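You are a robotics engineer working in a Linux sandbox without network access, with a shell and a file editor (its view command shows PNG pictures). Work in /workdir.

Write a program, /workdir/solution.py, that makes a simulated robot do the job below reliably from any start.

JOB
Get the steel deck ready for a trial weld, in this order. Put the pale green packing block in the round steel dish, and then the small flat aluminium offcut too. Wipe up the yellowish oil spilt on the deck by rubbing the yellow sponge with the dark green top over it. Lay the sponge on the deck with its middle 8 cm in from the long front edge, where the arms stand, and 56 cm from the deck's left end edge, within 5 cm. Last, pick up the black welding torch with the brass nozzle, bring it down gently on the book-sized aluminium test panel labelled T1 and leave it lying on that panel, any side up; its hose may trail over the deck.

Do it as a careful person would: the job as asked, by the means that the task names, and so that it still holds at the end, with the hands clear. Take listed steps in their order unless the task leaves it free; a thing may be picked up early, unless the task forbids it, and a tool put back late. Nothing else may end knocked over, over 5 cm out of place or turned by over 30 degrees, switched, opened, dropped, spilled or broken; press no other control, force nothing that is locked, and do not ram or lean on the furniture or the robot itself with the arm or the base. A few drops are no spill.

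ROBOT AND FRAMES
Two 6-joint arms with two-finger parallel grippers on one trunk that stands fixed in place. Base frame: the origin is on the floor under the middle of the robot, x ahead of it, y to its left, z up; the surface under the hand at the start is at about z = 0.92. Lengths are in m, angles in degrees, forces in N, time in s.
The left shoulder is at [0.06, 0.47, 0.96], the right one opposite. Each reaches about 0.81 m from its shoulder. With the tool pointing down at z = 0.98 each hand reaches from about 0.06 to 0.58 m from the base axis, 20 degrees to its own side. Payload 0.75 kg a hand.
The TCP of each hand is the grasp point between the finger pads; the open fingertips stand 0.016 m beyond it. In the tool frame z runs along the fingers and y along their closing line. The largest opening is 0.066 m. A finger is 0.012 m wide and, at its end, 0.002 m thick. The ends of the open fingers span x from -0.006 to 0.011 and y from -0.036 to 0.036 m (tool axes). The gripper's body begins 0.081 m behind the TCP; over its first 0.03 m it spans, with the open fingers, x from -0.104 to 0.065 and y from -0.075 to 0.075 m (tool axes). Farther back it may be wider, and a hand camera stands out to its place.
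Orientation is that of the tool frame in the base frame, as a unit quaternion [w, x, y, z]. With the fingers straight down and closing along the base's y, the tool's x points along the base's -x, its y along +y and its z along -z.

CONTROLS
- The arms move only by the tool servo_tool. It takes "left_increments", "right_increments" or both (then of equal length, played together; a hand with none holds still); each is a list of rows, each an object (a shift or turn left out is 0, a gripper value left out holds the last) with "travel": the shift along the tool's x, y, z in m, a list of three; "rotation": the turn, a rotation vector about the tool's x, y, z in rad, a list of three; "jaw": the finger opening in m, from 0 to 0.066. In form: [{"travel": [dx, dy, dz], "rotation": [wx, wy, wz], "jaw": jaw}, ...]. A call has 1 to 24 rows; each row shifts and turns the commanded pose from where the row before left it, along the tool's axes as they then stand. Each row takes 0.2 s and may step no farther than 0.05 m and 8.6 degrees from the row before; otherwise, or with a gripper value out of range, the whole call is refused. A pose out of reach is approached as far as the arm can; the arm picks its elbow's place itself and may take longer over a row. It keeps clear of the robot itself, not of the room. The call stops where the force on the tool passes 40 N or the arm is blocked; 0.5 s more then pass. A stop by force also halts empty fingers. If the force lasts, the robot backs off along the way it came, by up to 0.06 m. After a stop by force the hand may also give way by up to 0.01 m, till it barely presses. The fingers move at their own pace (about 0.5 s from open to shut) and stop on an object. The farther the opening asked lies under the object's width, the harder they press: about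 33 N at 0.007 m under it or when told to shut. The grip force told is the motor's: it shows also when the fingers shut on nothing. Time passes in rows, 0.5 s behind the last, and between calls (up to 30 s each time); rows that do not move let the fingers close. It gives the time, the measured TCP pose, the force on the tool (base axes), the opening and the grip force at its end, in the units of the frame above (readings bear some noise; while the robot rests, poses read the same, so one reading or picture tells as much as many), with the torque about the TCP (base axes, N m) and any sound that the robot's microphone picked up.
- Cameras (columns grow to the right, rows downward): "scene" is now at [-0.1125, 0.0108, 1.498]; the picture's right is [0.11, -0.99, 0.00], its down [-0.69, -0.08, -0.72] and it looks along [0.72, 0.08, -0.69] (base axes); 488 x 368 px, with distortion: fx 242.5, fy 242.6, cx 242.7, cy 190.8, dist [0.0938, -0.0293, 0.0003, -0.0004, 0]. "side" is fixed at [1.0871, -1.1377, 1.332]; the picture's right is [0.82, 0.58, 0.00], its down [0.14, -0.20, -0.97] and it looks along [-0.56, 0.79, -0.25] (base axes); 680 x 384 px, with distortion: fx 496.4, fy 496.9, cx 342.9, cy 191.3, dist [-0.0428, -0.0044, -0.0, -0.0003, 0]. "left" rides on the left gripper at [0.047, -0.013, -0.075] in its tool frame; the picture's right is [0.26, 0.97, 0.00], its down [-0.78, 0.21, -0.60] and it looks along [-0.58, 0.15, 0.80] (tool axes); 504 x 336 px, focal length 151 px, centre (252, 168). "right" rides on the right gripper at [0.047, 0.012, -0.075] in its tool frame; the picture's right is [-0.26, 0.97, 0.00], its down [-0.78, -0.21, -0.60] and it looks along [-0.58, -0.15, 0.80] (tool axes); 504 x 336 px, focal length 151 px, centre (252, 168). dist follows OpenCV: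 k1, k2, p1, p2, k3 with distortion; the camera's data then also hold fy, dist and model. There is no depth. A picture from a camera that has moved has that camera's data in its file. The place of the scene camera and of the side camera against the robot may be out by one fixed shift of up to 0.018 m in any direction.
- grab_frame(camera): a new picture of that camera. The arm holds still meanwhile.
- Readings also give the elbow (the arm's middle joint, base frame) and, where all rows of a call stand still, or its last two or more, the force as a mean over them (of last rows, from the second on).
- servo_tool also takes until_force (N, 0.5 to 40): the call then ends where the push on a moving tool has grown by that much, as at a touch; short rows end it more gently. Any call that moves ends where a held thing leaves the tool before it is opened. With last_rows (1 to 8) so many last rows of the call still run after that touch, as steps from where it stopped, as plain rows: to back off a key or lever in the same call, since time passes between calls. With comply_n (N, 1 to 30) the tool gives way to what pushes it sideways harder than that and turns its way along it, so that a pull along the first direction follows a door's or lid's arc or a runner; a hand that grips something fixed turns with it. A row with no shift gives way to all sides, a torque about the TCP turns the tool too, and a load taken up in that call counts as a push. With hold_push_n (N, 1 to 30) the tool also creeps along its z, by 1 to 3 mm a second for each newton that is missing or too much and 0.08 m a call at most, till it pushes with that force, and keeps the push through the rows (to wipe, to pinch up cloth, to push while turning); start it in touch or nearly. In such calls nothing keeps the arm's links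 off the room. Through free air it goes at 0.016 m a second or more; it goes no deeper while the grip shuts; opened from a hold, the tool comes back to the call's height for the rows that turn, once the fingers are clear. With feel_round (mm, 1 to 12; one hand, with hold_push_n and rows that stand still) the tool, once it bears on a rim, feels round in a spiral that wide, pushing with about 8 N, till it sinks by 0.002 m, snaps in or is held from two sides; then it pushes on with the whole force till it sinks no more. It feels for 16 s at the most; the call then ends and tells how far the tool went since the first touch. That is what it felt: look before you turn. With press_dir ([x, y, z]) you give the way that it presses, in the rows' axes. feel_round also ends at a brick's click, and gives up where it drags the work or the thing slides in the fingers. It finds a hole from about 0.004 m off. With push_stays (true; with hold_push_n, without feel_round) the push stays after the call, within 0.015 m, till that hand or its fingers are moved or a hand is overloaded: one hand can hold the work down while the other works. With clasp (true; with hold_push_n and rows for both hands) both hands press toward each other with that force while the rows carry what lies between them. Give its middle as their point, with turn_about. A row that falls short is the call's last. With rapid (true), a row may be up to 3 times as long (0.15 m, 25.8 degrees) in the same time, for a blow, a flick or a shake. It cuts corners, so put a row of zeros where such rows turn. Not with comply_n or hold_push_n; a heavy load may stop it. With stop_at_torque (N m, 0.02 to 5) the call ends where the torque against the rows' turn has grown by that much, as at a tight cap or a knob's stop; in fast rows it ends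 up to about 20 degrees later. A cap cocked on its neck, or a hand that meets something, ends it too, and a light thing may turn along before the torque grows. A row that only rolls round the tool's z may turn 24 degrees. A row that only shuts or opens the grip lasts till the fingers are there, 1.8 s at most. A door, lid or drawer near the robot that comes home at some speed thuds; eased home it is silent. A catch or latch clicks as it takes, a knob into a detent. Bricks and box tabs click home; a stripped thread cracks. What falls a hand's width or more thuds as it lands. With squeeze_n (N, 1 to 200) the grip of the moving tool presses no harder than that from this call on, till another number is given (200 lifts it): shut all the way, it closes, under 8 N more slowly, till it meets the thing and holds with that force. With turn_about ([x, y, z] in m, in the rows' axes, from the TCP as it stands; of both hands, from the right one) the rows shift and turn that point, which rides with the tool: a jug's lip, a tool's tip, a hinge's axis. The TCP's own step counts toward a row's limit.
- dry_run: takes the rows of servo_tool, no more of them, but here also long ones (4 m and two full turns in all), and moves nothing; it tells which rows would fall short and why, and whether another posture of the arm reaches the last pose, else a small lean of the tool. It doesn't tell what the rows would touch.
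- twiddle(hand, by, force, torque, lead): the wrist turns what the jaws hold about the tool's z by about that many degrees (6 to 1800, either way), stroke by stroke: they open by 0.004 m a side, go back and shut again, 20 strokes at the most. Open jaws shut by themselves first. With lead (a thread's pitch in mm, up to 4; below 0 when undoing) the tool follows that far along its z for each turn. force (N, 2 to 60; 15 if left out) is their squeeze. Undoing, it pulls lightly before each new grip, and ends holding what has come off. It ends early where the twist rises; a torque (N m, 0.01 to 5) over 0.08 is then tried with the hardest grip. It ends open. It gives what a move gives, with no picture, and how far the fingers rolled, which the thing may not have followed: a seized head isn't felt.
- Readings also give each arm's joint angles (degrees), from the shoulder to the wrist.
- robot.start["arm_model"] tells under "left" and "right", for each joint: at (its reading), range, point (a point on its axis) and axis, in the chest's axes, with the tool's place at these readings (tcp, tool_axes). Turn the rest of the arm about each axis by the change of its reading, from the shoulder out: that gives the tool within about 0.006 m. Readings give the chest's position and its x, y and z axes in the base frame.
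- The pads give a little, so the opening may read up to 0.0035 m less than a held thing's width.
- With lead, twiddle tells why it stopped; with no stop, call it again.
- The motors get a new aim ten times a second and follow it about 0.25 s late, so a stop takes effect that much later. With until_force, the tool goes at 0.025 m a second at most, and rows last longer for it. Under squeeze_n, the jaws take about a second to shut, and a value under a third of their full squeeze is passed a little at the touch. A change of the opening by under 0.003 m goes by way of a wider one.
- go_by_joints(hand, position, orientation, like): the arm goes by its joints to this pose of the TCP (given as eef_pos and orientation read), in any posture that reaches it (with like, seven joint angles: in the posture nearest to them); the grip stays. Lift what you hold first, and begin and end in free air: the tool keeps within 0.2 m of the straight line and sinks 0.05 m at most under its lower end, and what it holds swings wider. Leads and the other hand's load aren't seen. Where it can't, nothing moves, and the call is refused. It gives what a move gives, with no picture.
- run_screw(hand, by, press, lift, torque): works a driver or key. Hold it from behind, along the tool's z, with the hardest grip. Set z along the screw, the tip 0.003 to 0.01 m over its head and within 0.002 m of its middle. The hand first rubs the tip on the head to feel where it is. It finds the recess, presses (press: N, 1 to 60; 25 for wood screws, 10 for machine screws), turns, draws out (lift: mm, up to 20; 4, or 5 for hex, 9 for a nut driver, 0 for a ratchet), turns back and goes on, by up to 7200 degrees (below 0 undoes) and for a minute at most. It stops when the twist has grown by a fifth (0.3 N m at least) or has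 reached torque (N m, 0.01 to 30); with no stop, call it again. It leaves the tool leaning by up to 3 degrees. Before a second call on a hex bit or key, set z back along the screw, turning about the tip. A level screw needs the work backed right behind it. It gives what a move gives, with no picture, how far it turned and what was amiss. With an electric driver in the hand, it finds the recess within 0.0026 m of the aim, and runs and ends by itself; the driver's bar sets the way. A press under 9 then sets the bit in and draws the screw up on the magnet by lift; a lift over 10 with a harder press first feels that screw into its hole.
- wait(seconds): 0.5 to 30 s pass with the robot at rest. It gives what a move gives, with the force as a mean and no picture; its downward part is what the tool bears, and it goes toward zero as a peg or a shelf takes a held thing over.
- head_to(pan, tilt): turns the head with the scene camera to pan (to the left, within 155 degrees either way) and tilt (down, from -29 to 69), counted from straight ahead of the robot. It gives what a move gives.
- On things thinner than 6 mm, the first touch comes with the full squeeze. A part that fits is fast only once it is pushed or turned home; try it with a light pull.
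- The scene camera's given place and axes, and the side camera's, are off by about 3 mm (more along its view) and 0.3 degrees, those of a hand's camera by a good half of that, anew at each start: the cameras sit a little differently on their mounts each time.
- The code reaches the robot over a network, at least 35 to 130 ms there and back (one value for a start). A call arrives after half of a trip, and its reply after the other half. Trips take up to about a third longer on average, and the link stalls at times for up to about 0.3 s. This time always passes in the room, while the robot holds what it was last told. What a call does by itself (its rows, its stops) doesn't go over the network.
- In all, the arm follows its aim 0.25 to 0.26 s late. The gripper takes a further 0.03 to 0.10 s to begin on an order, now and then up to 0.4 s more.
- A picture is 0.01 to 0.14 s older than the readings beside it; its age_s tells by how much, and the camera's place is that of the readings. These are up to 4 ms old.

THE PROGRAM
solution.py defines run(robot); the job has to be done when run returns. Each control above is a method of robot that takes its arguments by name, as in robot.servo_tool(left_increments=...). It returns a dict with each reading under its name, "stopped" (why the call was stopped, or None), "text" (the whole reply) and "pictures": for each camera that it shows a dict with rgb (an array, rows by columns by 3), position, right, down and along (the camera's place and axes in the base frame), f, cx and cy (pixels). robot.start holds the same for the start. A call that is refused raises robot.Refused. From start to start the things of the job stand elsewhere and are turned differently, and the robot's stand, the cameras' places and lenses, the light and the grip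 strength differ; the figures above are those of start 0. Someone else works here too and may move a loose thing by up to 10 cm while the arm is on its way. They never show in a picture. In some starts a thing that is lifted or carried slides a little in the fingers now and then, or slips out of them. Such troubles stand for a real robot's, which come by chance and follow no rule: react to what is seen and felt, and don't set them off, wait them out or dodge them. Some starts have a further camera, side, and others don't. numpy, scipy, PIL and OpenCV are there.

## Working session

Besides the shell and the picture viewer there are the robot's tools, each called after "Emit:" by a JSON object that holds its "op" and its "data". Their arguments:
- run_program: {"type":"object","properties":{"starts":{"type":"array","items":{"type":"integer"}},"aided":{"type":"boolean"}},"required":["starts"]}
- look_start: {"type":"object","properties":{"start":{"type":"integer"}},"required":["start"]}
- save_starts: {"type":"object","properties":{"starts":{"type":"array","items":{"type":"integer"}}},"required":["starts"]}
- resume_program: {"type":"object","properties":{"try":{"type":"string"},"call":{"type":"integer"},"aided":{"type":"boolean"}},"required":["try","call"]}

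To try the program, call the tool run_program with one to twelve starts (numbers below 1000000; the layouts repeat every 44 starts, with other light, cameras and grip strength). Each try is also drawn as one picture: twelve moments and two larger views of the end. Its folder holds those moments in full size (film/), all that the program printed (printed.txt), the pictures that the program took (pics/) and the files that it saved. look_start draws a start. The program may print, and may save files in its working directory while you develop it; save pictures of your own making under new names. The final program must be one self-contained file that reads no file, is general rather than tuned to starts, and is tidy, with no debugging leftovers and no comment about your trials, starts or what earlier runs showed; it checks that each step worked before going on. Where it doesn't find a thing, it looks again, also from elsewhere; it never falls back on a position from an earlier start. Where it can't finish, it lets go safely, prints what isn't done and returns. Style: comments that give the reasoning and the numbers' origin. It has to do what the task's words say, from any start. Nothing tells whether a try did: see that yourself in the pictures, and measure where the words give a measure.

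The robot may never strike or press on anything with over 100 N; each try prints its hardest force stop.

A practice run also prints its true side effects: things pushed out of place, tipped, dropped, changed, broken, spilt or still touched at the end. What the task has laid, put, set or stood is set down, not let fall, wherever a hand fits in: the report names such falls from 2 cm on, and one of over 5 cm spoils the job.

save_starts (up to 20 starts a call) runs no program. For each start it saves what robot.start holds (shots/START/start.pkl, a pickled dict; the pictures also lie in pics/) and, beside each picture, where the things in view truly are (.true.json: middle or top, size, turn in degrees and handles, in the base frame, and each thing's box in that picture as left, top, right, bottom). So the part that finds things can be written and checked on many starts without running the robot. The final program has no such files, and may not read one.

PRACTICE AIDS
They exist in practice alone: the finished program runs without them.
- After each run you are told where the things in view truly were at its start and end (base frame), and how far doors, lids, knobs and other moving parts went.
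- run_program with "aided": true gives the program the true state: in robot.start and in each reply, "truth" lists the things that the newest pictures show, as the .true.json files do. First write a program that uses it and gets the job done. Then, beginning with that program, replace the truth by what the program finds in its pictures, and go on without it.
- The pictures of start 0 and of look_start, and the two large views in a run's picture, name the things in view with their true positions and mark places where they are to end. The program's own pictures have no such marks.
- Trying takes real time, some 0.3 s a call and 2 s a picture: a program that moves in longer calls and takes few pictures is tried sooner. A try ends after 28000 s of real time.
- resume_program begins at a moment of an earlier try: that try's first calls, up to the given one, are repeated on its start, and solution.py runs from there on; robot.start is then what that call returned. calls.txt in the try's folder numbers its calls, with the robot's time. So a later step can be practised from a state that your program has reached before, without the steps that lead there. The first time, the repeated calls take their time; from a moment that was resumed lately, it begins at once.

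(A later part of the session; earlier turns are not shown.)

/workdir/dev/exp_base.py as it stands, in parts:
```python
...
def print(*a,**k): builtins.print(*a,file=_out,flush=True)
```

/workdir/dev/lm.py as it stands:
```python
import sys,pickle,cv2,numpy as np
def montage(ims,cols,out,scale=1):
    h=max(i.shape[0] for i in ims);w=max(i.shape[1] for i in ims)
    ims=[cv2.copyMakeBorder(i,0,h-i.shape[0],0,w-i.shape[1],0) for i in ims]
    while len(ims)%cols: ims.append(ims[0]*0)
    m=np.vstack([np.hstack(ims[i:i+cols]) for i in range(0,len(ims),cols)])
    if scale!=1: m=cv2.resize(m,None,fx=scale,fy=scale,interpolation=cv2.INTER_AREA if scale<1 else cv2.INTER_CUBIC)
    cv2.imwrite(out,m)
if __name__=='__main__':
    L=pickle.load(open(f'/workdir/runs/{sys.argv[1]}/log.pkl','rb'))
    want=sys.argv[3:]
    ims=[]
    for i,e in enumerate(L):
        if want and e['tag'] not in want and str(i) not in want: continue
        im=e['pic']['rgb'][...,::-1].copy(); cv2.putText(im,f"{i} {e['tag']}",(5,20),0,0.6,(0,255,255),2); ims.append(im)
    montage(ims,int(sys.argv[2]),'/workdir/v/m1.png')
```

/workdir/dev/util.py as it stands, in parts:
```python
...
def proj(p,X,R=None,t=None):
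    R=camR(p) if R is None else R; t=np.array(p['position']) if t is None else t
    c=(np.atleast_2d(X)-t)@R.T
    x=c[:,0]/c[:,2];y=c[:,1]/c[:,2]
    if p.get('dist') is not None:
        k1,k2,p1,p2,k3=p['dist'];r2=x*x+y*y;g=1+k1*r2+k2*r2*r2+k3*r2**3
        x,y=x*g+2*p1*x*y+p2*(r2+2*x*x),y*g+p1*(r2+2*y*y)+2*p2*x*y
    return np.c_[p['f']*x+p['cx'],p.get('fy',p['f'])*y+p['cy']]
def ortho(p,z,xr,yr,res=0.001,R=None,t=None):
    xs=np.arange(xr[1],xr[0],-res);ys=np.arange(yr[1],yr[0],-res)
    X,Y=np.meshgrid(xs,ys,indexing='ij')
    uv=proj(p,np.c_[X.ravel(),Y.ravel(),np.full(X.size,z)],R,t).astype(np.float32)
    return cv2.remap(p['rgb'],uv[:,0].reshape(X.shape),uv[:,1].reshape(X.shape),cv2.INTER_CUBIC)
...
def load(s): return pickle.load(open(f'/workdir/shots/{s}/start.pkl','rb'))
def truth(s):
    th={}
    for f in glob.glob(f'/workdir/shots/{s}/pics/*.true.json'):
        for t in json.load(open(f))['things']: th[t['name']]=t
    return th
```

View /workdir/v/m1.png

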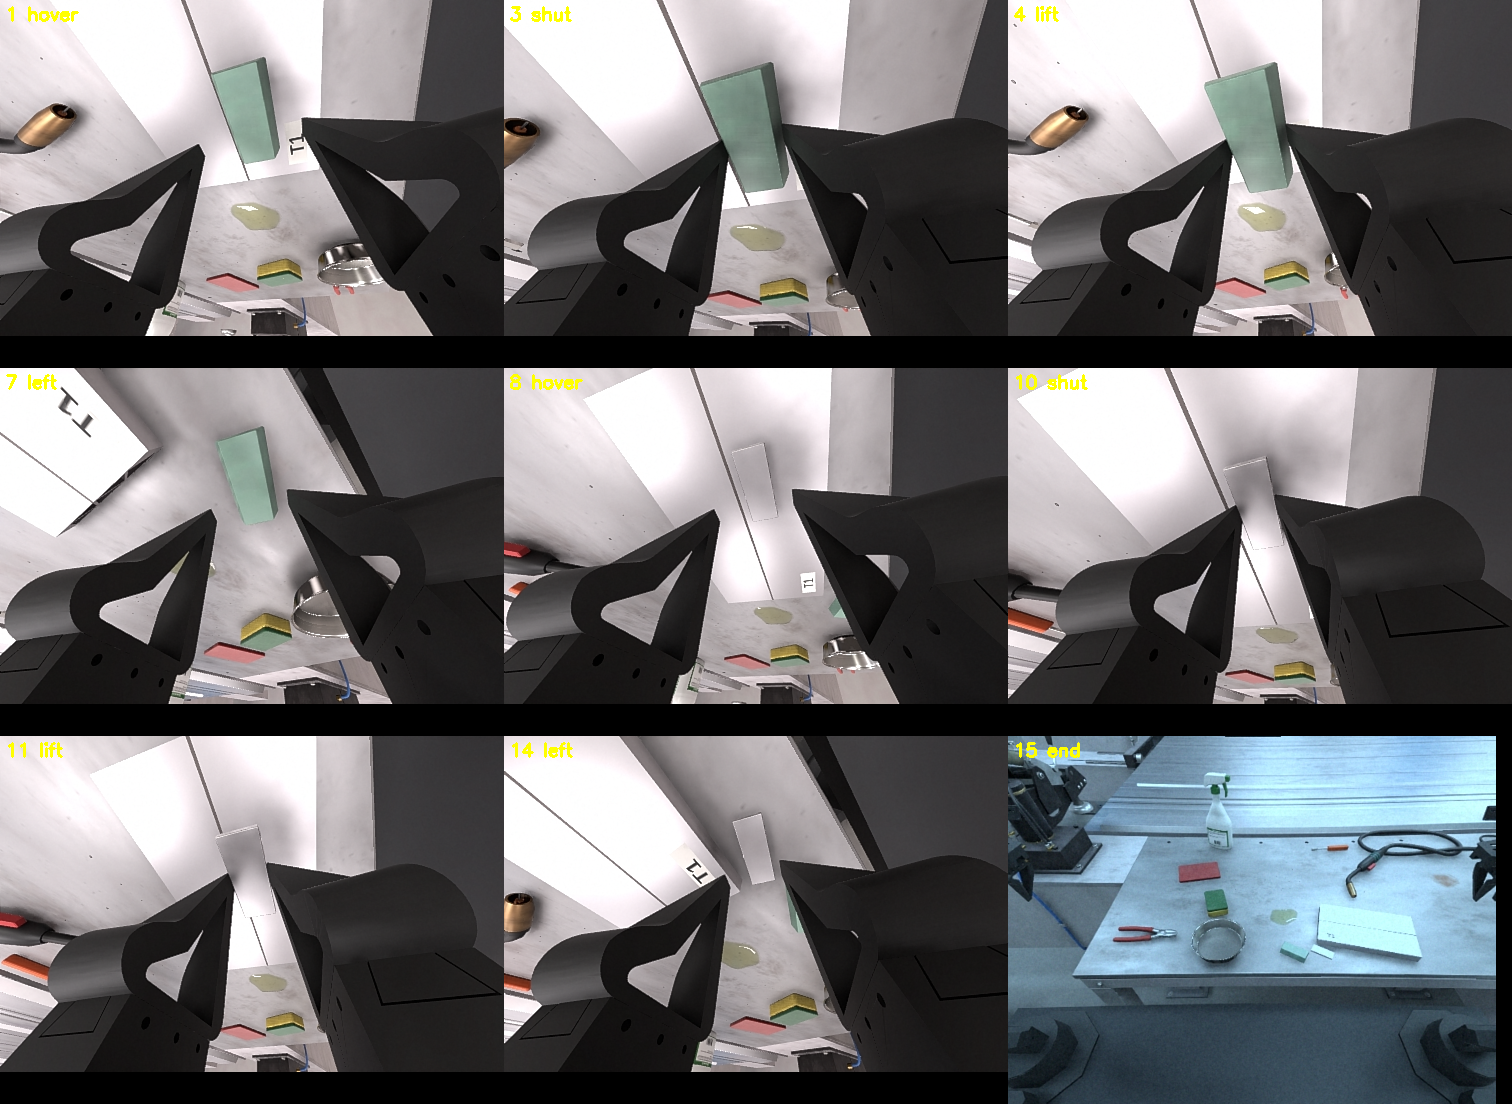

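```bash
cd /workdir/dev; cat > t2.py <<'E'
from util import *
import collections
st=collections.defaultdict(list)
for s in range(44):
    d=load(s);T=truth(s);dk=np.array(T['steel deck']['top'])
    for cam in ['scene','right','left']:
        p=d['pictures'][cam];im=p['rgb'].astype(np.float32)
        o=ortho(p,.92,(dk[0]-.34,dk[0]+.3),(dk[1]-.5,dk[1]+.7),.005).reshape(-1,3).astype(float)
        o=o[(o.max(1)>90)&(o.max(1)<245)];w=np.median(o,0);ch=np.exp(np.median(np.log((o+8)/(o[:,1:2]+8)),0))
        st[cam,'white'].append([np.log(ch[1]/ch[0]),np.log(ch[1]/ch[2]),w[1]])
        N=np.log((cv2.GaussianBlur(im,(0,0),.7)+8)/ch);g=N[...,1]-N[...,0];y=N[...,1]-N[...,2];v=np.exp(N[...,1])/(w[1]+8)
        seen={t['name']:t for t in json.load(open(f'/workdir/shots/{s}/pics/000_{cam}.true.json'))['things'] if 'box' in t}
        def rec(n,box,sel,f=.5):
            l,t,r,b=box;G,Y,V=g[t:b,l:r].ravel(),y[t:b,l:r].ravel(),v[t:b,l:r].ravel()
            if len(G)<40: return
            k=sel(G,Y,V);m=k>max(np.percentile(k,95)*f,.05)
            if m.sum()>(12 if n not in('trig','teal') else 3): st[cam,n].append([np.median(G[m]),np.median(Y[m]),np.median(V[m])])
        if 'packing block' in seen: rec('block',seen['packing block']['box'],lambda G,Y,V:G*(V>.4))
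        if 'sponge' in seen:
            rec('sptop',seen['sponge']['box'],lambda G,Y,V:G*(G>.2)); rec('spside',seen['sponge']['box'],lambda G,Y,V:(Y-2*np.abs(G))*(Y>.4))
        if 'gas nozzle' in seen: rec('brass',seen['gas nozzle']['box'],lambda G,Y,V:Y*(V>.3))
        if 'welding torch' in seen:
            rec('trig',seen['welding torch']['box'],lambda G,Y,V:(-G-Y)*(G<-.3)); rec('teal',seen['welding torch']['box'],lambda G,Y,V:(G)*(G>.15))
        if cam=='scene':
            for n,P,sel in [('oil',dk+[-.135,.18,0],lambda G,Y,V:Y*(V>.5)*(Y<.6)),('rust',dk+[.04,-.42,0],lambda G,Y,V:-G*(V>.5))]:
                u,w_=proj(p,P)[0].astype(int);rec(n,[u-10,w_-6,u+10,w_+6],sel)
np.set_printoptions(precision=2,suppress=True,linewidth=200)
for k in sorted(st,key=lambda k:k[::-1]):
    a=np.array(st[k]);q=np.percentile(a,[0,10,50,90,100],axis=0);print(k,len(a),'g',q[:,0],'y',q[:,1],'v',q[:,2])
# finger silhouettes
from lm import montage
ims=[]
for cam in ['right','left']:
    A=np.array([load(s)['pictures'][cam]['rgb'].max(2) for s in range(44)]).astype(np.float32)
    ims.append(cv2.cvtColor(((A>70).mean(0)*255).astype(np.uint8),cv2.COLOR_GRAY2BGR))
    print(cam,np.percentile(A[:,200,170],[0,50,100]),np.percentile(A[:,140,350],[0,50,100]))
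montage(ims,2,'/workdir/v/m1.png',1.3)
E
python3 t2.py
```

```text
('left', 'block') 21 g [0.12 0.16 0.17 0.18 0.19] y [0.06 0.08 0.08 0.09 0.1 ] v [0.45 0.52 0.94 1.1  1.21]
('right', 'block') 42 g [0.13 0.14 0.17 0.18 0.18] y [0.06 0.07 0.08 0.09 0.09] v [0.57 0.84 1.01 1.11 1.2 ]
('scene', 'block') 44 g [0.1  0.12 0.12 0.14 0.15] y [0.02 0.05 0.06 0.07 0.07] v [0.92 1.02 1.1  1.19 1.26]
('left', 'brass') 21 g [-0.22 -0.21 -0.2  -0.18 -0.16] y [0.25 0.25 0.29 0.3  0.31] v [0.6  0.63 0.7  0.82 0.84]
('right', 'brass') 42 g [-0.18 -0.17 -0.16 -0.14 -0.11] y [0.2  0.21 0.23 0.25 0.28] v [0.68 0.71 0.76 0.84 0.87]
('scene', 'brass') 37 g [-0.17 -0.16 -0.15 -0.13 -0.08] y [0.11 0.16 0.2  0.23 0.23] v [0.43 0.6  0.73 0.76 0.79]
('scene', 'oil') 44 g [0.   0.01 0.01 0.01 0.02] y [0.16 0.17 0.18 0.19 0.2 ] v [0.79 0.81 0.86 0.96 0.99]
('scene', 'rust') 44 g [-0.13 -0.13 -0.12 -0.11 -0.06] y [0.03 0.06 0.07 0.07 0.08] v [0.71 0.87 0.89 0.93 0.96]
('left', 'spside') 39 g [-0.12 -0.12 -0.11 -0.1  -0.08] y [0.49 0.53 0.57 0.62 0.64] v [0.5  0.53 0.6  0.68 0.69]
('right', 'spside') 17 g [-0.12 -0.11 -0.1  -0.09 -0.08] y [0.5  0.51 0.54 0.61 0.63] v [0.55 0.56 0.68 0.77 0.79]
('scene', 'spside') 43 g [-0.1  -0.1  -0.08 -0.06 -0.05] y [0.46 0.48 0.51 0.54 0.57] v [0.48 0.5  0.58 0.64 0.66]
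('left', 'sptop') 36 g [0.26 0.29 0.33 0.37 0.41] y [0.21 0.23 0.26 0.3  0.32] v [0.4  0.63 0.7  0.74 0.75]
('right', 'sptop') 17 g [0.23 0.24 0.28 0.3  0.36] y [0.19 0.19 0.22 0.25 0.32] v [0.45 0.56 0.7  0.74 0.74]
('scene', 'sptop') 42 g [0.26 0.28 0.33 0.35 0.38] y [0.22 0.24 0.27 0.28 0.31] v [0.56 0.61 0.64 0.69 0.7 ]
('left', 'teal') 1 g [0.18 0.18 0.18 0.18 0.18] y [0.02 0.02 0.02 0.02 0.02] v [0.45 0.45 0.45 0.45 0.45]
('right', 'teal') 42 g [0.19 0.2  0.21 0.23 0.24] y [0.01 0.02 0.02 0.03 0.03] v [0.41 0.45 0.5  0.55 0.58]
('scene', 'teal') 18 g [0.16 0.17 0.18 0.2  0.21] y [-0.    0.    0.02  0.02  0.02] v [0.39 0.45 0.5  0.55 0.57]
('left', 'trig') 3 g [-0.51 -0.5  -0.46 -0.44 -0.44] y [-0.02 -0.01 -0.   -0.   -0.  ] v [0.33 0.35 0.42 0.54 0.57]
('right', 'trig') 42 g [-0.66 -0.61 -0.55 -0.51 -0.47] y [-0.02 -0.01 -0.01  0.02  0.14] v [0.35 0.39 0.43 0.49 0.53]
('scene', 'trig') 24 g [-0.57 -0.51 -0.45 -0.4  -0.32] y [-0.02 -0.02 -0.01  0.08  0.27] v [0.18 0.27 0.44 0.52 0.57]
('left', 'white') 44 g [-0.09 -0.06 -0.04 -0.01  0.06] y [-0.04 -0.02  0.01  0.03  0.06] v [132.  147.6 166.  187.1 202. ]
('right', 'white') 44 g [-0.1  -0.07 -0.04 -0.02  0.03] y [-0.04 -0.02  0.01  0.03  0.06] v [156.5 166.  179.  196.1 213. ]
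('scene', 'white') 44 g [-0.14 -0.06 -0.04 -0.01  0.23] y [-0.13 -0.01  0.01  0.03  0.08] v [151.  161.2 178.5 189.7 200. ]
right [ 14. 182. 254.] [27. 35. 47.]
left [  5. 189. 230.] [ 59. 150. 235.]
```

View /workdir/v/m1.png

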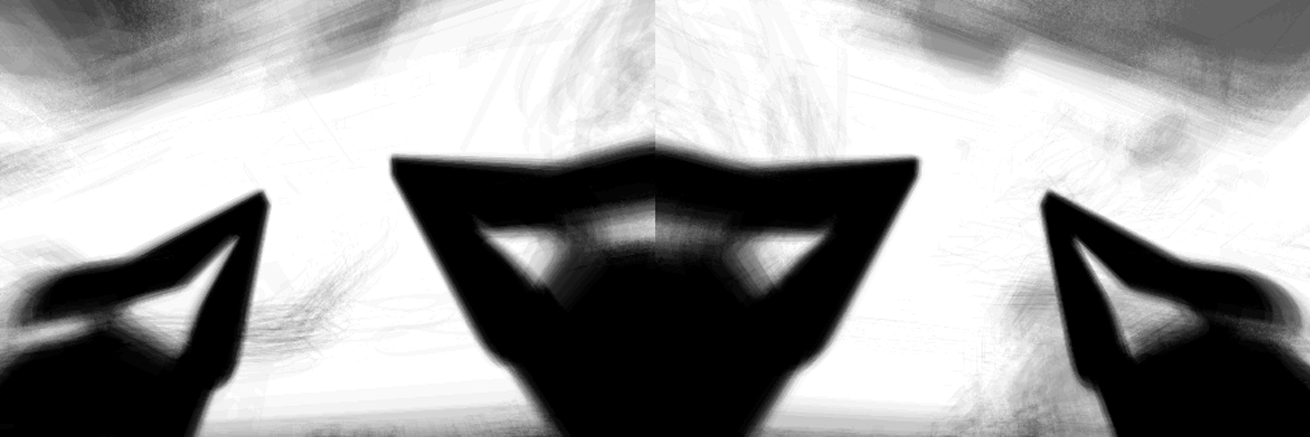

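```bash
cd /workdir/dev; cat > t3.py <<'E'
from util import *
from lm import montage
def grid(im,xr,yr,res):
    for x in np.arange(np.ceil(xr[0]/.05)*.05,xr[1],.05):
        r=int((xr[1]-x)/res);cv2.line(im,(0,r),(im.shape[1],r),(255,128,0),1);cv2.putText(im,f'{x:.2f}',(0,r-2),0,.4,(255,0,0),1)
    for y in np.arange(np.ceil(yr[0]/.05)*.05,yr[1],.05):
        c=int((yr[1]-y)/res);cv2.line(im,(c,0),(c,im.shape[0]),(255,128,0),1);cv2.putText(im,f'{y:.2f}',(c+2,12),0,.4,(255,0,0),1)
    return im
if __name__=='__main__':
  ims=[]
  L=pickle.load(open('/workdir/runs/005_start19/log.pkl','rb'));dk=np.array(L[0]['truth']['steel deck']['top'])
  xr=(.48,.92);yr=(-.62,-.18)
  for e in L:
    if e['tag'] in('t1','t2'): ims.append(grid(ortho(e['pic'],.938,xr,yr,.0008)[...,::-1].copy(),xr,yr,.0008))
  for s in (5,19):
    p=load(s)['pictures']['side'];ims.append(grid(ortho(p,.938,xr,yr,.0008)[...,::-1].copy(),xr,yr,.0008))
  montage(ims,2,'/workdir/v/m1.png')
E
python3 t3.py
```

```text
(no output)
```

View /workdir/v/m1.png

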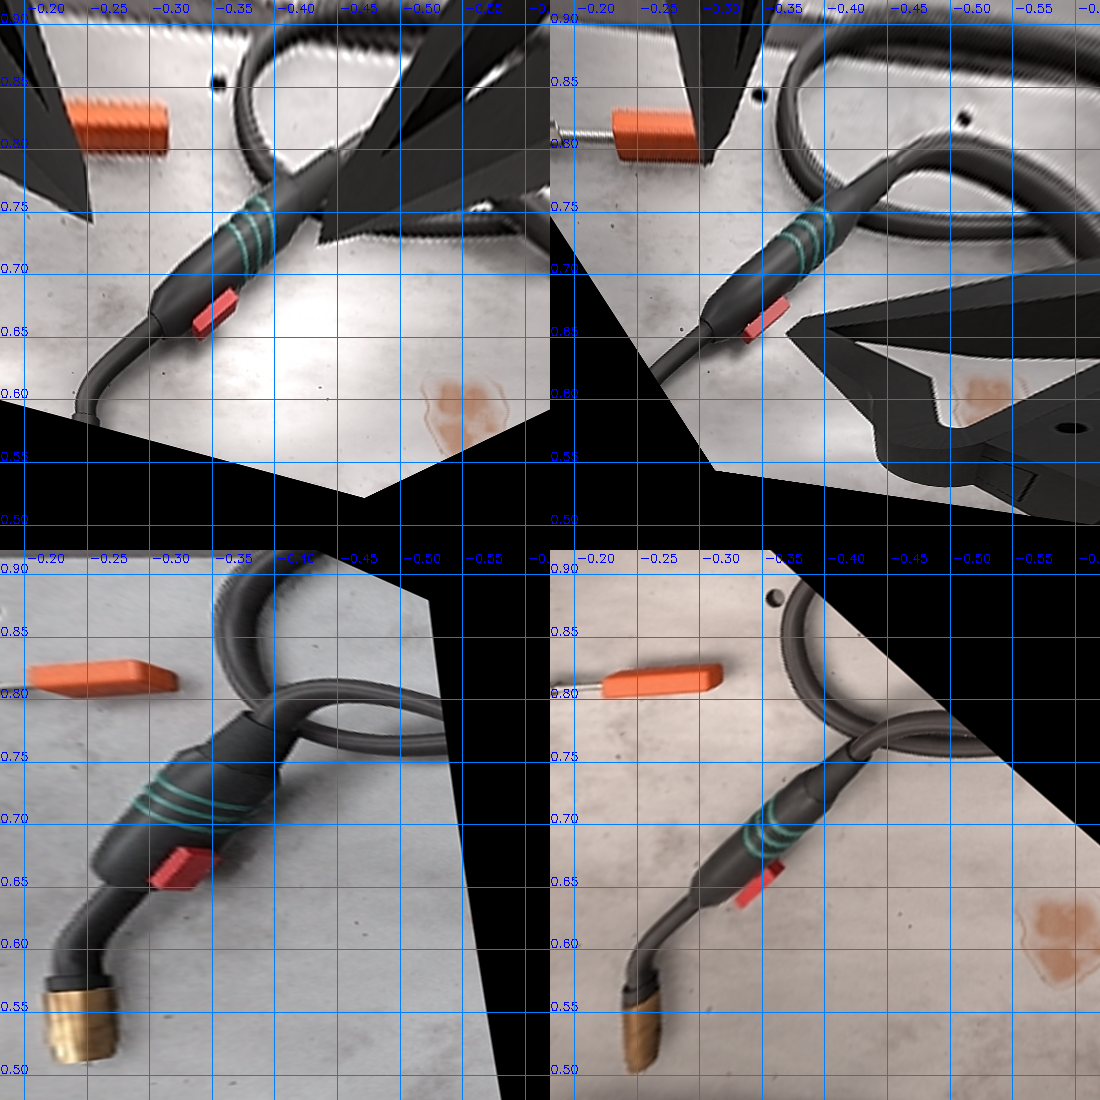

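```bash
mkdir -p /workdir/src; cd /workdir/src; cat > p0_head.py <<'E'
"""Gets the steel deck ready for a trial weld.

The head camera surveys the deck and says roughly where things are. The arm's
readings are some millimetres and degrees off, so every grasp is then aimed
with that hand's own camera, and every height is found by touch. Each step is
checked by eye or by the grip and is tried again from a new look if it failed.

Lengths are in m, forces in N, angles in rad unless a name says degrees.
"""
import cv2
import numpy as np
from scipy.optimize import least_squares, minimize
from scipy.spatial.transform import Rotation

DECK_Z = 0.92
UP = np.array([0.0, 0.0, 1.0])
SIDES = ("left", "right")

# The robot, from its description and its arm model.
SHOULDER = {"left": np.array([0.06, 0.47, 0.96]), "right": np.array([0.06, -0.47, 0.96])}
WRIST_TO_TCP = 0.2
ARM_SPAN = 0.598            # upper arm and forearm measure 0.606; keep the elbow a little bent
JAW_OPEN = 0.066
TIP_BEYOND_TCP = 0.016

# The things' measured sizes: length, width, height.
PANEL_SIZE = (0.26, 0.15, 0.022)
BLOCK_SIZE = (0.072, 0.040, 0.016)
OFFCUT_SIZE = (0.060, 0.024, 0.006)
SPONGE_SIZE = (0.090, 0.060, 0.032)
PANEL_Z = DECK_Z + PANEL_SIZE[2]
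DISH_RIM_RADIUS, DISH_RIM_Z = 0.072, DECK_Z + 0.042
DISH_FLOOR_RADIUS, DISH_FLOOR_Z = 0.055, DECK_Z + 0.002


# ---------------------------------------------------------------- geometry

def turn(vector):
    """Rotation matrix of a rotation vector."""
    return cv2.Rodrigues(np.asarray(vector, float))[0]


def heading(yaw):
    """Level unit vector at this yaw."""
    return np.array([np.cos(yaw), np.sin(yaw), 0.0])


def bearing(vector):
    return float(np.arctan2(vector[1], vector[0]))


def wrap(angle, period=2 * np.pi):
    return (angle + period / 2) % period - period / 2


def gap(a, b):
    """Level distance between two points."""
    return float(np.hypot(a[0] - b[0], a[1] - b[1]))


def at_height(point, z):
    return np.array([point[0], point[1], z])


def oblong(length, width, z=0.0, radius=0.0):
    """Outline of a level rectangle about the origin, with rounded corners if asked."""
    points = []
    for quarter, (sx, sy) in enumerate(((1, 1), (-1, 1), (-1, -1), (1, -1))):
        corner = np.array([sx * (length / 2 - radius), sy * (width / 2 - radius), z])
        steps = np.linspace(0, 1, 4) if radius else [0.0]
        points += [corner + radius * heading((quarter + s) * np.pi / 2) for s in steps]
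    return np.array(points)


class Pose:
    """Where a thing lies: the middle of its foot, and the yaw of its long axis."""

    def __init__(self, point, yaw=0.0):
        self.point = np.array(point, float)
        self.yaw = float(yaw)

    def place(self, local):
        return np.asarray(local) @ turn(self.yaw * UP).T + self.point

    def local(self, points):
        return (np.asarray(points) - self.point) @ turn(self.yaw * UP)

    def covers(self, point, size, margin=0.0):
        along, across, _ = np.abs(self.local(point))
        return along < size[0] / 2 + margin and across < size[1] / 2 + margin


E
cat > p1_view.py <<'E'
# ---------------------------------------------------------------- pictures

def blur(image, sigma):
    return cv2.GaussianBlur(image, (0, 0), sigma)


def grow(mask, pixels):
    disc = cv2.getStructuringElement(cv2.MORPH_ELLIPSE, (2 * pixels + 1, 2 * pixels + 1))
    return cv2.dilate(mask.astype(np.uint8), disc) > 0


def blobs(mask, least):
    """The connected parts of a mask that have at least so many pixels, largest first."""
    count, labels, stats, _ = cv2.connectedComponentsWithStats(mask.astype(np.uint8))
    order = sorted(range(1, count), key=lambda i: -stats[i, cv2.CC_STAT_AREA])
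    return [labels == i for i in order if stats[i, cv2.CC_STAT_AREA] >= least]


def sample(image, pixels):
    """Bilinear values at an array of (column, row) pairs; zero outside the image."""
    flat = np.asarray(pixels, np.float32).reshape(-1, 2)
    columns = 1024                              # remap takes maps of limited height only
    padded = np.resize(flat, (-(-len(flat) // columns), columns, 2))
    values = cv2.remap(image, padded, None, cv2.INTER_LINEAR)
    values = values.reshape((-1,) + image.shape[2:])[:len(flat)]
    return values.reshape(np.shape(pixels)[:-1] + image.shape[2:])


class View:
    """A picture with its camera, in colours that are measured against the grey deck."""

    def __init__(self, picture):
        self.rgb = np.asarray(picture["rgb"], np.float32)
        self.eye = np.array(picture["position"], float)
        self.axes = np.array([picture["right"], picture["down"], picture["along"]], float)
        self.focal = np.array([picture["f"], picture.get("fy", picture["f"])], float)
        self.centre = np.array([picture["cx"], picture["cy"]]) - 0.5    # to pixel indices
        self.dist = np.array(picture.get("dist", np.zeros(5)), float)
        self.hidden = np.zeros(self.rgb.shape[:2], bool)
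        self.tcp = None                         # a hand's camera: the point it errs about

    def balance(self):
        """Takes out exposure and colour cast; most of what is lit near the robot is bare metal."""
        x, y = np.meshgrid(np.arange(0.25, 0.8, 0.005), np.arange(-0.6, 0.6, 0.005))
        pixels, seen = self.look_up(np.stack([x, y, np.full_like(x, DECK_Z)], -1))
        colours = sample(self.rgb, pixels[seen]) if seen.sum() > 50 else self.rgb[~self.hidden]
        lit = colours[(colours.max(1) > 80) & (colours.max(1) < 245)]
        lit = lit if len(lit) > 50 else colours + 1
        white = np.median(lit / lit[:, 1:2], axis=0) * np.median(lit[:, 1])
        red, green, blue = np.moveaxis(blur(self.rgb, 0.7) / white.astype(np.float32), 2, 0)
        unclipped = self.rgb.max(2) < 250       # a clipped highlight has a false tint
        self.light = (self.rgb / white.astype(np.float32)).mean(2)
        self.value = np.maximum(np.maximum(red, green), blue)
        self.green = (green - red) * unclipped
        self.yellow = (green - blue) * unclipped
        return self

    def nudged(self, error):
        """Eye and axes once the hand is leant about x and y through its TCP and raised."""
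        lean = turn([error[0], error[1], 0.0])
        return self.tcp + lean @ (self.eye - self.tcp) + error[2] * UP, self.axes @ lean.T

    def project(self, points, error=None):
        eye, axes = (self.eye, self.axes) if error is None else self.nudged(error)
        local = (np.asarray(points) - eye) @ axes.T
        flat = local[..., :2] / np.maximum(local[..., 2:], 1e-3)
        if self.dist.any():
            # The tangential terms come to under a fifth of a pixel. The polynomial
            # folds back far outside the picture, hence the cap on the radius.
            r2 = np.minimum((flat ** 2).sum(-1, keepdims=True), 2.2)
            flat = flat * (1 + self.dist[0] * r2 + self.dist[1] * r2 ** 2 + self.dist[4] * r2 ** 3)
        return flat * self.focal + self.centre

    def look_up(self, points, error=None):
        """The points' pixels, and which of them are in the picture and not behind the robot."""
        pixels = self.project(points, error)
        rows, columns = self.hidden.shape
        seen = (pixels >= 1).all(-1) & (pixels <= (columns - 2, rows - 2)).all(-1)
        index = np.where(seen[..., None], np.rint(pixels), 0).astype(int)
        return pixels, seen & ~self.hidden[index[..., 1], index[..., 0]]

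    def rays(self, pixels):
        flat = (np.asarray(pixels, float) - self.centre) / self.focal
        if self.dist.any():
            flat = cv2.undistortPoints(flat.reshape(-1, 1, 2), np.eye(3), self.dist).reshape(flat.shape)
        return flat @ self.axes[:2] + self.axes[2]

    def on_level(self, pixels, z):
        """Where the pixels' rays meet the level at height z; far away if they don't."""
        rays = self.rays(pixels)
        return self.eye + rays * (z - self.eye[2]) / np.minimum(rays[..., 2:], -1e-3)

    def hide(self, points, margin):
        """Marks the convex outline of these points as not showing the deck."""
        points = np.asarray(points)
        points = points[(points - self.eye) @ self.axes[2] > 0.005]
        if len(points) < 3:
            return
        mask = np.zeros(self.hidden.shape, np.uint8)
        hull = cv2.convexHull(np.clip(np.rint(self.project(points)), -9999, 9999).astype(np.int32))
        cv2.fillConvexPoly(mask, hull, 1)
        self.hidden |= grow(mask, margin)


class Map:
    """A view's level at some height, seen from straight above on a regular grid."""

    def __init__(self, view, middle, half, cell):
        self.cell = cell
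        self.origin = np.array(middle, float) - (half[0], half[1], 0.0)
        rows, columns = np.indices((int(2 * half[0] / cell) + 1, int(2 * half[1] / cell) + 1))
        self.points = self.origin + cell * np.stack([rows, columns, 0 * rows], -1)
        pixels, self.seen = view.look_up(self.points)
        self.pixels = pixels.astype(np.float32)

    def of(self, image):
        return cv2.remap(image, self.pixels, None, cv2.INTER_LINEAR, borderMode=cv2.BORDER_REPLICATE)

    def cells(self, points):
        """(column, row) pairs of points, as sample takes them."""
        return ((np.asarray(points) - self.origin) / self.cell)[..., 1::-1]


# A finger's bulk in tool axes, y counted outward from its pad; fitted round its outline in the picture.
FINGER_BULK = np.array([(x, y, z) for z, xs, ys in ((0.017, (-0.007, 0.008), (0.0, 0.004)),
                                                    (-0.03, (-0.016, 0.021), (0.0, 0.045)),
                                                    (-0.06, (-0.05, 0.028), (0.0, 0.06)))
                        for x in xs for y in ys])


def finger_bulks(jaw):
    return [(FINGER_BULK + (0, jaw / 2, 0)) * (1, sign, 1) for sign in (1, -1)]


E
cd ../dev; cat > core.py <<'E'
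import glob,pickle,sys,json
_src=''.join(open(f).read() for f in sorted(glob.glob('/workdir/src/p*.py')))
open('/tmp/all_src.py','w').write(_src)
exec(compile(_src,'/tmp/all_src.py','exec'))
from lm import montage
from util import load,truth
np.set_printoptions(precision=3,suppress=True,linewidth=200)
def rpose(r,h):
    q=r[h+'_orientation']; return np.array(r[h+'_eef_pos']),Rotation.from_quat([q[1],q[2],q[3],q[0]]).as_matrix()
def hview(pic,r,h):
    v=View(pic);p,R=rpose(r,h);v.tcp=p
    for b in finger_bulks(r[h+'_gripper_width']): v.hide(b@R.T+p,4)
    v.hidden[300:]=True
    return v.balance()
def log(run): return pickle.load(open(glob.glob(f'/workdir/runs/{run}/log.pkl')[0],'rb'))
def bgr(v): return np.clip(v.rgb[...,::-1],0,255).astype(np.uint8).copy()
def dots(im,uv,c=(0,0,255),sc=1,r=1):
    for u,w in np.reshape(uv,(-1,2)):
        if abs(u)<3000 and abs(w)<3000: cv2.circle(im,(int(((u+.5)*sc-.5)*8),int(((w+.5)*sc-.5)*8)),int(8*r),c,-1,cv2.LINE_AA,3)
def poly(im,uv,c=(0,0,255),sc=1):
    cv2.polylines(im,[np.clip(((np.array(uv)+.5)*sc-.5)*8,-30000,30000).astype(np.int32)],True,c,1,cv2.LINE_AA,3)
E
cat > t4.py <<'E'
from core import *
L=log('006_start4');ims=[]
for e in [L[1],L[4],L[10],log('005_start19')[-1]]:
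    v=hview(e['pic'],e['r'],e['cam']);im=bgr(v);im[v.hidden,2]+=80;ims.append(im)
montage(ims,2,'/workdir/v/m1.png')
# tip positions
for h in ['right','left']:
    out=[]
    for s in range(44):
        d=load(s);v=View(d['pictures'][h]);p,R=rpose(d,h)
        dark=blur(v.rgb.max(2),.7)<75
        tips=[]
        for sg in(1,-1):
            c=v.project(p+R@[.006,sg*.033,.016]);x0,y0=int(c[0])-12,int(c[1])-12
            yy,xx=np.nonzero(dark[y0:y0+25,x0:x0+25]);ray=v.rays(np.c_[xx+x0,yy+y0])@R;e=(v.eye-p)@R
            P=e+ray*(.016-e[2])/ray[:,2:];k=np.argsort(P[:,0]-sg*P[:,1]*1.0)[-3:];tips.append(P[k].mean(0))
        out.append(np.r_[np.mean(tips,0)[:2],tips[0][1]-tips[1][1],d[h+'_gripper_width']]*1000)
    out=np.array(out);print(h,np.median(out,0),np.percentile(out,[5,16,84,95],axis=0))
E
python3 t4.py
```

```text
right [ 7.316 -0.325 68.568 66.   ] [[ 5.091 -2.187 66.184 65.9  ]
 [ 5.932 -1.504 67.01  65.9  ]
 [ 8.759  0.496 69.904 66.1  ]
 [ 9.501  1.099 70.799 66.1  ]]
left [ 7.98  -0.926 66.462 66.   ] [[ 4.568 -4.377 58.545 65.9  ]
 [ 6.284 -2.431 62.544 65.9  ]
 [ 9.89   0.824 68.822 66.1  ]
 [11.673  1.321 69.648 66.1  ]]
```

View /workdir/v/m1.png

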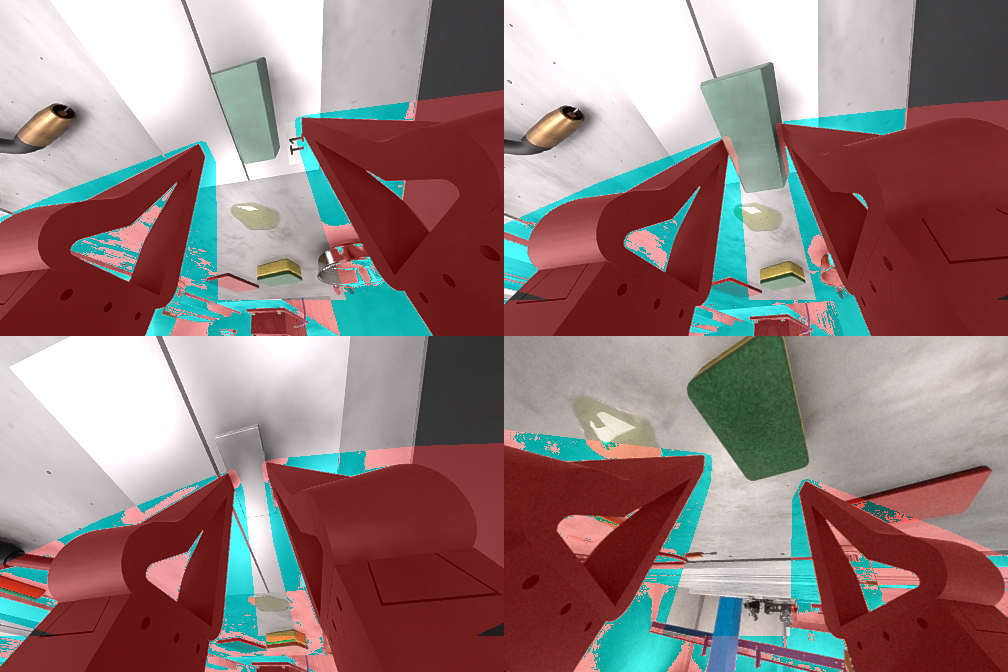

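```bash
cd /workdir/src; python3 - <<'E'
s=open('p1_view.py').read()
s=s.replace("(-0.03, (-0.016, 0.021), (0.0, 0.045))","(-0.03, (-0.012, 0.016), (0.0, 0.042))").replace("(-0.06, (-0.05, 0.028), (0.0, 0.06))","(-0.06, (-0.022, 0.021), (0.0, 0.07))")
open('p1_view.py','w').write(s)
E
cat > p2_solid.py <<'E'
# ---------------------------------------------------------------- the block and the sponge

# How far a hand's lean (about x and y) and height may be from what is believed.
HAND_DOUBT = np.array([0.045, 0.045, 0.004])

# The block narrows upward. Of the sponge, the green layer is what is looked for.
BLOCK_SHAPE = np.vstack([oblong(*BLOCK_SIZE[:2]), oblong(0.062, 0.030, BLOCK_SIZE[2])])
SPONGE_SHAPE = np.vstack([oblong(*SPONGE_SIZE[:2], z, 0.007) for z in (0.025, SPONGE_SIZE[2])])


def green_patches(view, block):
    """Masks of the green patches that have the block's tint, or else the sponge top's.

    Against the deck, the block is about half as much yellower as it is greener,
    the sponge's top 0.8 times as much, and the torch's teal rings hardly at all.
    """
    least = 8 if view.tcp is None else 40
    for patch in blobs((view.green > 0.06) & ~view.hidden, least):
        strong = patch & (view.green >= np.median(view.green[patch]))
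        level = np.median(view.green[strong])
        tint = np.median(view.yellow[strong]) / level
        depth = level / np.median(view.value[strong])
        is_block = 0.2 < tint < 0.66 and depth < 0.3
        is_sponge = not is_block and 0.55 < tint < 1.3 and depth > 0.16
        if level > 0.08 and (is_block if block else is_sponge):
            # Half the colour's strength marks the outline however soft the picture is.
            parts = blobs(grow(patch, 1) & (view.green > 0.45 * np.median(view.green[patch])) & ~view.hidden, least)
            if parts:
                yield parts[0]


def outline_of(view, patch):
    """Pixels round a patch, without those where the robot or the picture's frame cuts it."""
    fine = cv2.resize(blur(patch.astype(np.float32), 0.7), None, fx=3, fy=3) > 0.5
    contours, _ = cv2.findContours(fine.astype(np.uint8), cv2.RETR_EXTERNAL, cv2.CHAIN_APPROX_NONE)
    if not contours:
        return np.zeros((0, 2))
    pixels = (max(contours, key=len)[::3, 0] + 0.5) / 3 - 0.5
    cut = grow(view.hidden, 2)
    cut[:2] = cut[-2:] = cut[:, :2] = cut[:, -2:] = True
    index = np.rint(pixels).astype(int)
    return pixels[~cut[index[:, 1], index[:, 0]]]


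def hull_distance(corners, pixels):
    """How far each pixel lies outside (positive) the convex outline of the corners."""
    hull = corners[cv2.convexHull(corners.astype(np.float32), returnPoints=False)[:, 0]]
    sides = np.roll(hull, -1, 0) - hull
    normals = sides[:, ::-1] * (1, -1) / (np.linalg.norm(sides, axis=1, keepdims=True) + 1e-9)
    return (pixels @ normals.T - (hull * normals).sum(1)).max(1)


def fit_shape(view, patch, shape, z):
    """Fits a convex shape that stands at height z to a patch.

    Seen from a hand, the known size and the perspective also tell how the hand
    truly leans and how high it is. Returns the overlap of shape and patch
    (1 at best), the pose and that error of the hand.
    """
    pixels = outline_of(view, patch)
    if len(pixels) < 8:
        return 0.0, None, None
    spots = view.on_level(np.argwhere(patch)[:, ::-1], z + shape[:, 2].mean())
    middle = spots.mean(0)
    # Neighbouring outline pixels err together, so they count as about 40 findings.
    weight = min(1.0, np.sqrt(40 / len(pixels))) / 0.6
    free = 3 if view.tcp is None else 6

    def corners(q):
        return view.project(Pose((q[0], q[1], z), q[2]).place(shape), q[3:] if len(q) > 3 else None)

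    def misfit(q):
        off = hull_distance(corners(q), pixels)
        return np.r_[weight * off / (1 + (off / 1.5) ** 2) ** 0.25, q[3:] / HAND_DOUBT[:len(q) - 3]]

    scale = np.r_[0.002, 0.002, 0.05, HAND_DOUBT / 3]
    fits = [least_squares(misfit, (middle[0], middle[1], yaw), x_scale=scale[:3], max_nfev=15)
            for yaw in np.arange(4) * np.pi / 4]
    start = np.r_[min(fits, key=lambda fit: fit.cost).x, np.zeros(free - 3)]
    q = least_squares(misfit, start, x_scale=scale[:free], max_nfev=30).x
    drawn = np.zeros(patch.shape, np.uint8)
    hull = cv2.convexHull(np.clip(np.rint(corners(q) * 8), -30000, 30000).astype(np.int32))
    cv2.fillConvexPoly(drawn, hull, 1, shift=3)
    drawn = (drawn > 0) & ~view.hidden
    overlap = (drawn & patch).sum() / (drawn | patch).sum()
    return overlap, Pose((q[0], q[1], z), q[2]), np.r_[q[3:], np.zeros(6 - free)]


E
cd ../dev; cat > t5.py <<'E'
from core import *
import time
ims=[]
for run in ['005_start4','005_start9','005_start19','006_start4']:
  for e in log(run):
    if e['cam']=='scene' or e['tag'] not in('b1','b2','s1','s2','hover','left','d1'): continue
    v=hview(e['pic'],e['r'],e['cam']);blk=e['tag'][0] not in 'sd'
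    T=e['truth']['packing block' if blk else 'sponge'];z=T['centre'][2]-(.008 if blk else .016)
    for patch in list(green_patches(v,blk))[:1]:
        t=time.time();sh=BLOCK_SHAPE if blk else SPONGE_SHAPE
        o,P,err=fit_shape(v,patch,sh,z)
        if P is None or gap(P.point,v.tcp)>.08: continue
        print(run,e['tag'],round(o,3),(P.point-T['centre'])[:2]*1000,round(np.degrees(P.yaw)),T.get('yaw'),np.degrees(err[:2]),round(err[2]*1000,1),round(time.time()-t,2))
        if e['tag'] in('b2','s2'):
            im=cv2.resize(bgr(v),None,fx=2,fy=2,interpolation=cv2.INTER_CUBIC);uv=v.project(P.place(sh),err);n=len(uv)//2
            poly(im,uv[:n],sc=2);poly(im,uv[n:],sc=2);ims.append(im[:380,330:700])
montage(ims,3,'/workdir/v/m1.png')
E
python3 t5.py
```

```text
005_start4 b1 0.904 [  9.358 -11.778] 76 -103.0 [-1.938 -7.174] 0.2 0.05
005_start4 b2 0.893 [  3.112 -11.581] 77 -103.0 [-2.856 -3.843] 1.9 0.04
005_start4 s1 0.988 [0.347 3.026] 18 None [ 2.488 -3.23 ] -3.0 0.02
005_start4 s2 0.986 [-0.959  2.967] 19 None [ 2.594 -2.95 ] -0.3 0.03
005_start9 b1 0.913 [12.031 -3.359] 69 -108.0 [-5.531 -7.862] -0.3 0.04
005_start9 b2 0.917 [ 3.558 -1.42 ] 69 -108.0 [-6.532 -4.202] 1.2 0.04
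005_start9 s1 0.98 [1.712 3.925] 190 None [-1.945 -1.933] 0.5 0.03
005_start9 s2 0.984 [-0.855  0.864] 9 None [-2.507 -1.283] 3.1 0.03
005_start19 b1 0.911 [14.113  0.521] 85 87.0 [-3.897 -6.494] 2.6 0.03
005_start19 b2 0.922 [ 7.989 -0.028] 85 87.0 [-5.805 -4.799] 4.2 0.03
005_start19 s1 0.982 [-0.036  0.592] -1 None [ 1.23  -2.433] -6.7 0.03
005_start19 s2 0.988 [-3.353  1.348] -1 None [ 1.286 -1.854] -3.8 0.03
006_start4 hover 0.893 [  1.444 -10.417] 77 -103.0 [-2.491 -2.455] 1.1 0.03
006_start4 left 0.92 [  4.811 -15.358] 59 -120.0 [-1.884 -3.796] -0.9 0.03
```

View /workdir/v/m1.png

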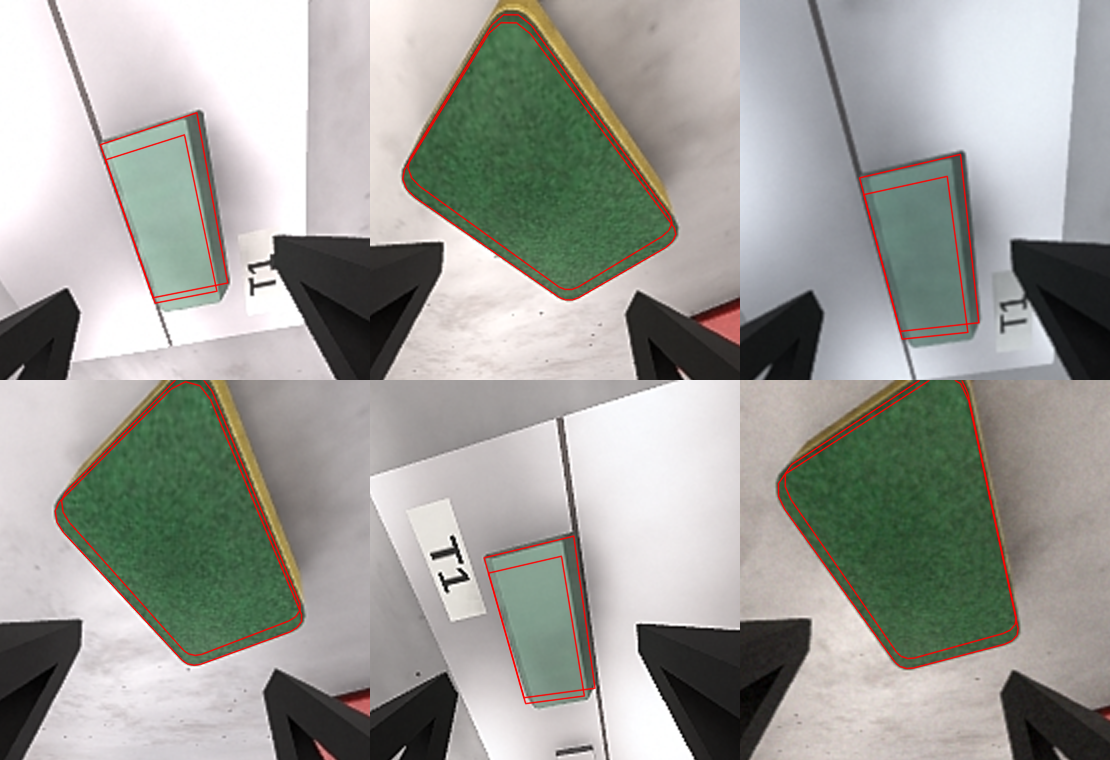

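```bash
cd /workdir/dev; cat > t6.py <<'E'
from core import *
V=[]
for run in ['005_start4','005_start9','005_start19','006_start4']:
  for e in log(run):
    if e['cam']=='scene' or e['tag'] not in('b1','b2','p5','p2','hover','left'): continue
    v=hview(e['pic'],e['r'],e['cam']);T=e['truth']['packing block'];z=T['centre'][2]-.008
    for patch in list(green_patches(v,True))[:1]:
        if patch.sum()>1000: V.append((v,patch,z,run,e['tag'],T))
for tl,tw in [(.072,.03),(.072,.028),(.072,.026),(.072,.032),(.07,.028),(.068,.028)]:
    sh=np.vstack([oblong(.072,.04),oblong(tl,tw,.016)]);r=[fit_shape(v,p,sh,z) for v,p,z,*_ in V]
    print(tl,tw,np.mean([a[0] for a in r]),np.mean([a[2] for a in r],0))
    if (tl,tw)==(.072,.028):
        for (o,P,err),x in zip(r,V): print('   ',x[3:5],round(o,3),(P.point-x[5]['centre'])[:2]*1000,np.degrees(err[:2]),round(err[2]*1000,1))
E
python3 t6.py
```

```text
0.072 0.03 0.9589156091319795 [-0.048 -0.057  0.005]
0.072 0.028 0.9613135163235064 [-0.057 -0.069  0.004]
    ('005_start4', 'p2') 0.962 [ 7.881 -3.377] [-0.849 -6.953] 5.5
    ('005_start4', 'p5') 0.984 [-1.693  3.323] [ 3.233 -1.138] 4.7
    ('005_start4', 'b1') 0.949 [ 10.099 -19.17 ] [-6.303 -7.302] 1.8
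    ('005_start4', 'b2') 0.95 [  6.614 -16.132] [-7.454 -6.336] 2.3
    ('005_start9', 'p2') 0.983 [3.696 2.898] [-2.827 -0.439] 4.6
    ('005_start9', 'p5') 0.974 [1.863 9.298] [-0.679  0.554] -0.6
    ('005_start9', 'b1') 0.947 [ 8.678 -2.124] [-4.685 -5.648] 3.2
    ('005_start9', 'b2') 0.958 [ 3.103 -3.438] [-8.628 -3.42 ] 3.4
    ('005_start19', 'p2') 0.961 [ 0.332 -2.064] [-1.104  0.908] 10.7
    ('005_start19', 'p5') 0.967 [8.898 0.663] [-0.83  -3.598] 4.4
    ('005_start19', 'b1') 0.957 [16.813  3.405] [-2.222 -7.584] 6.4
    ('005_start19', 'b2') 0.961 [8.906 3.935] [-2.479 -5.227] 7.6
    ('006_start4', 'hover') 0.947 [  4.512 -14.123] [-7.101 -4.881] 2.3
    ('006_start4', 'left') 0.96 [  5.624 -17.59 ] [-3.878 -4.203] 0.6
0.072 0.026 0.9612085838941564 [-0.06  -0.071  0.003]
0.072 0.032 0.9501523181783132 [-0.034 -0.024  0.006]
0.07 0.028 0.9549561386600723 [-0.052 -0.088  0.003]
0.068 0.028 0.9500632461011251 [-0.052 -0.092  0.002]
```

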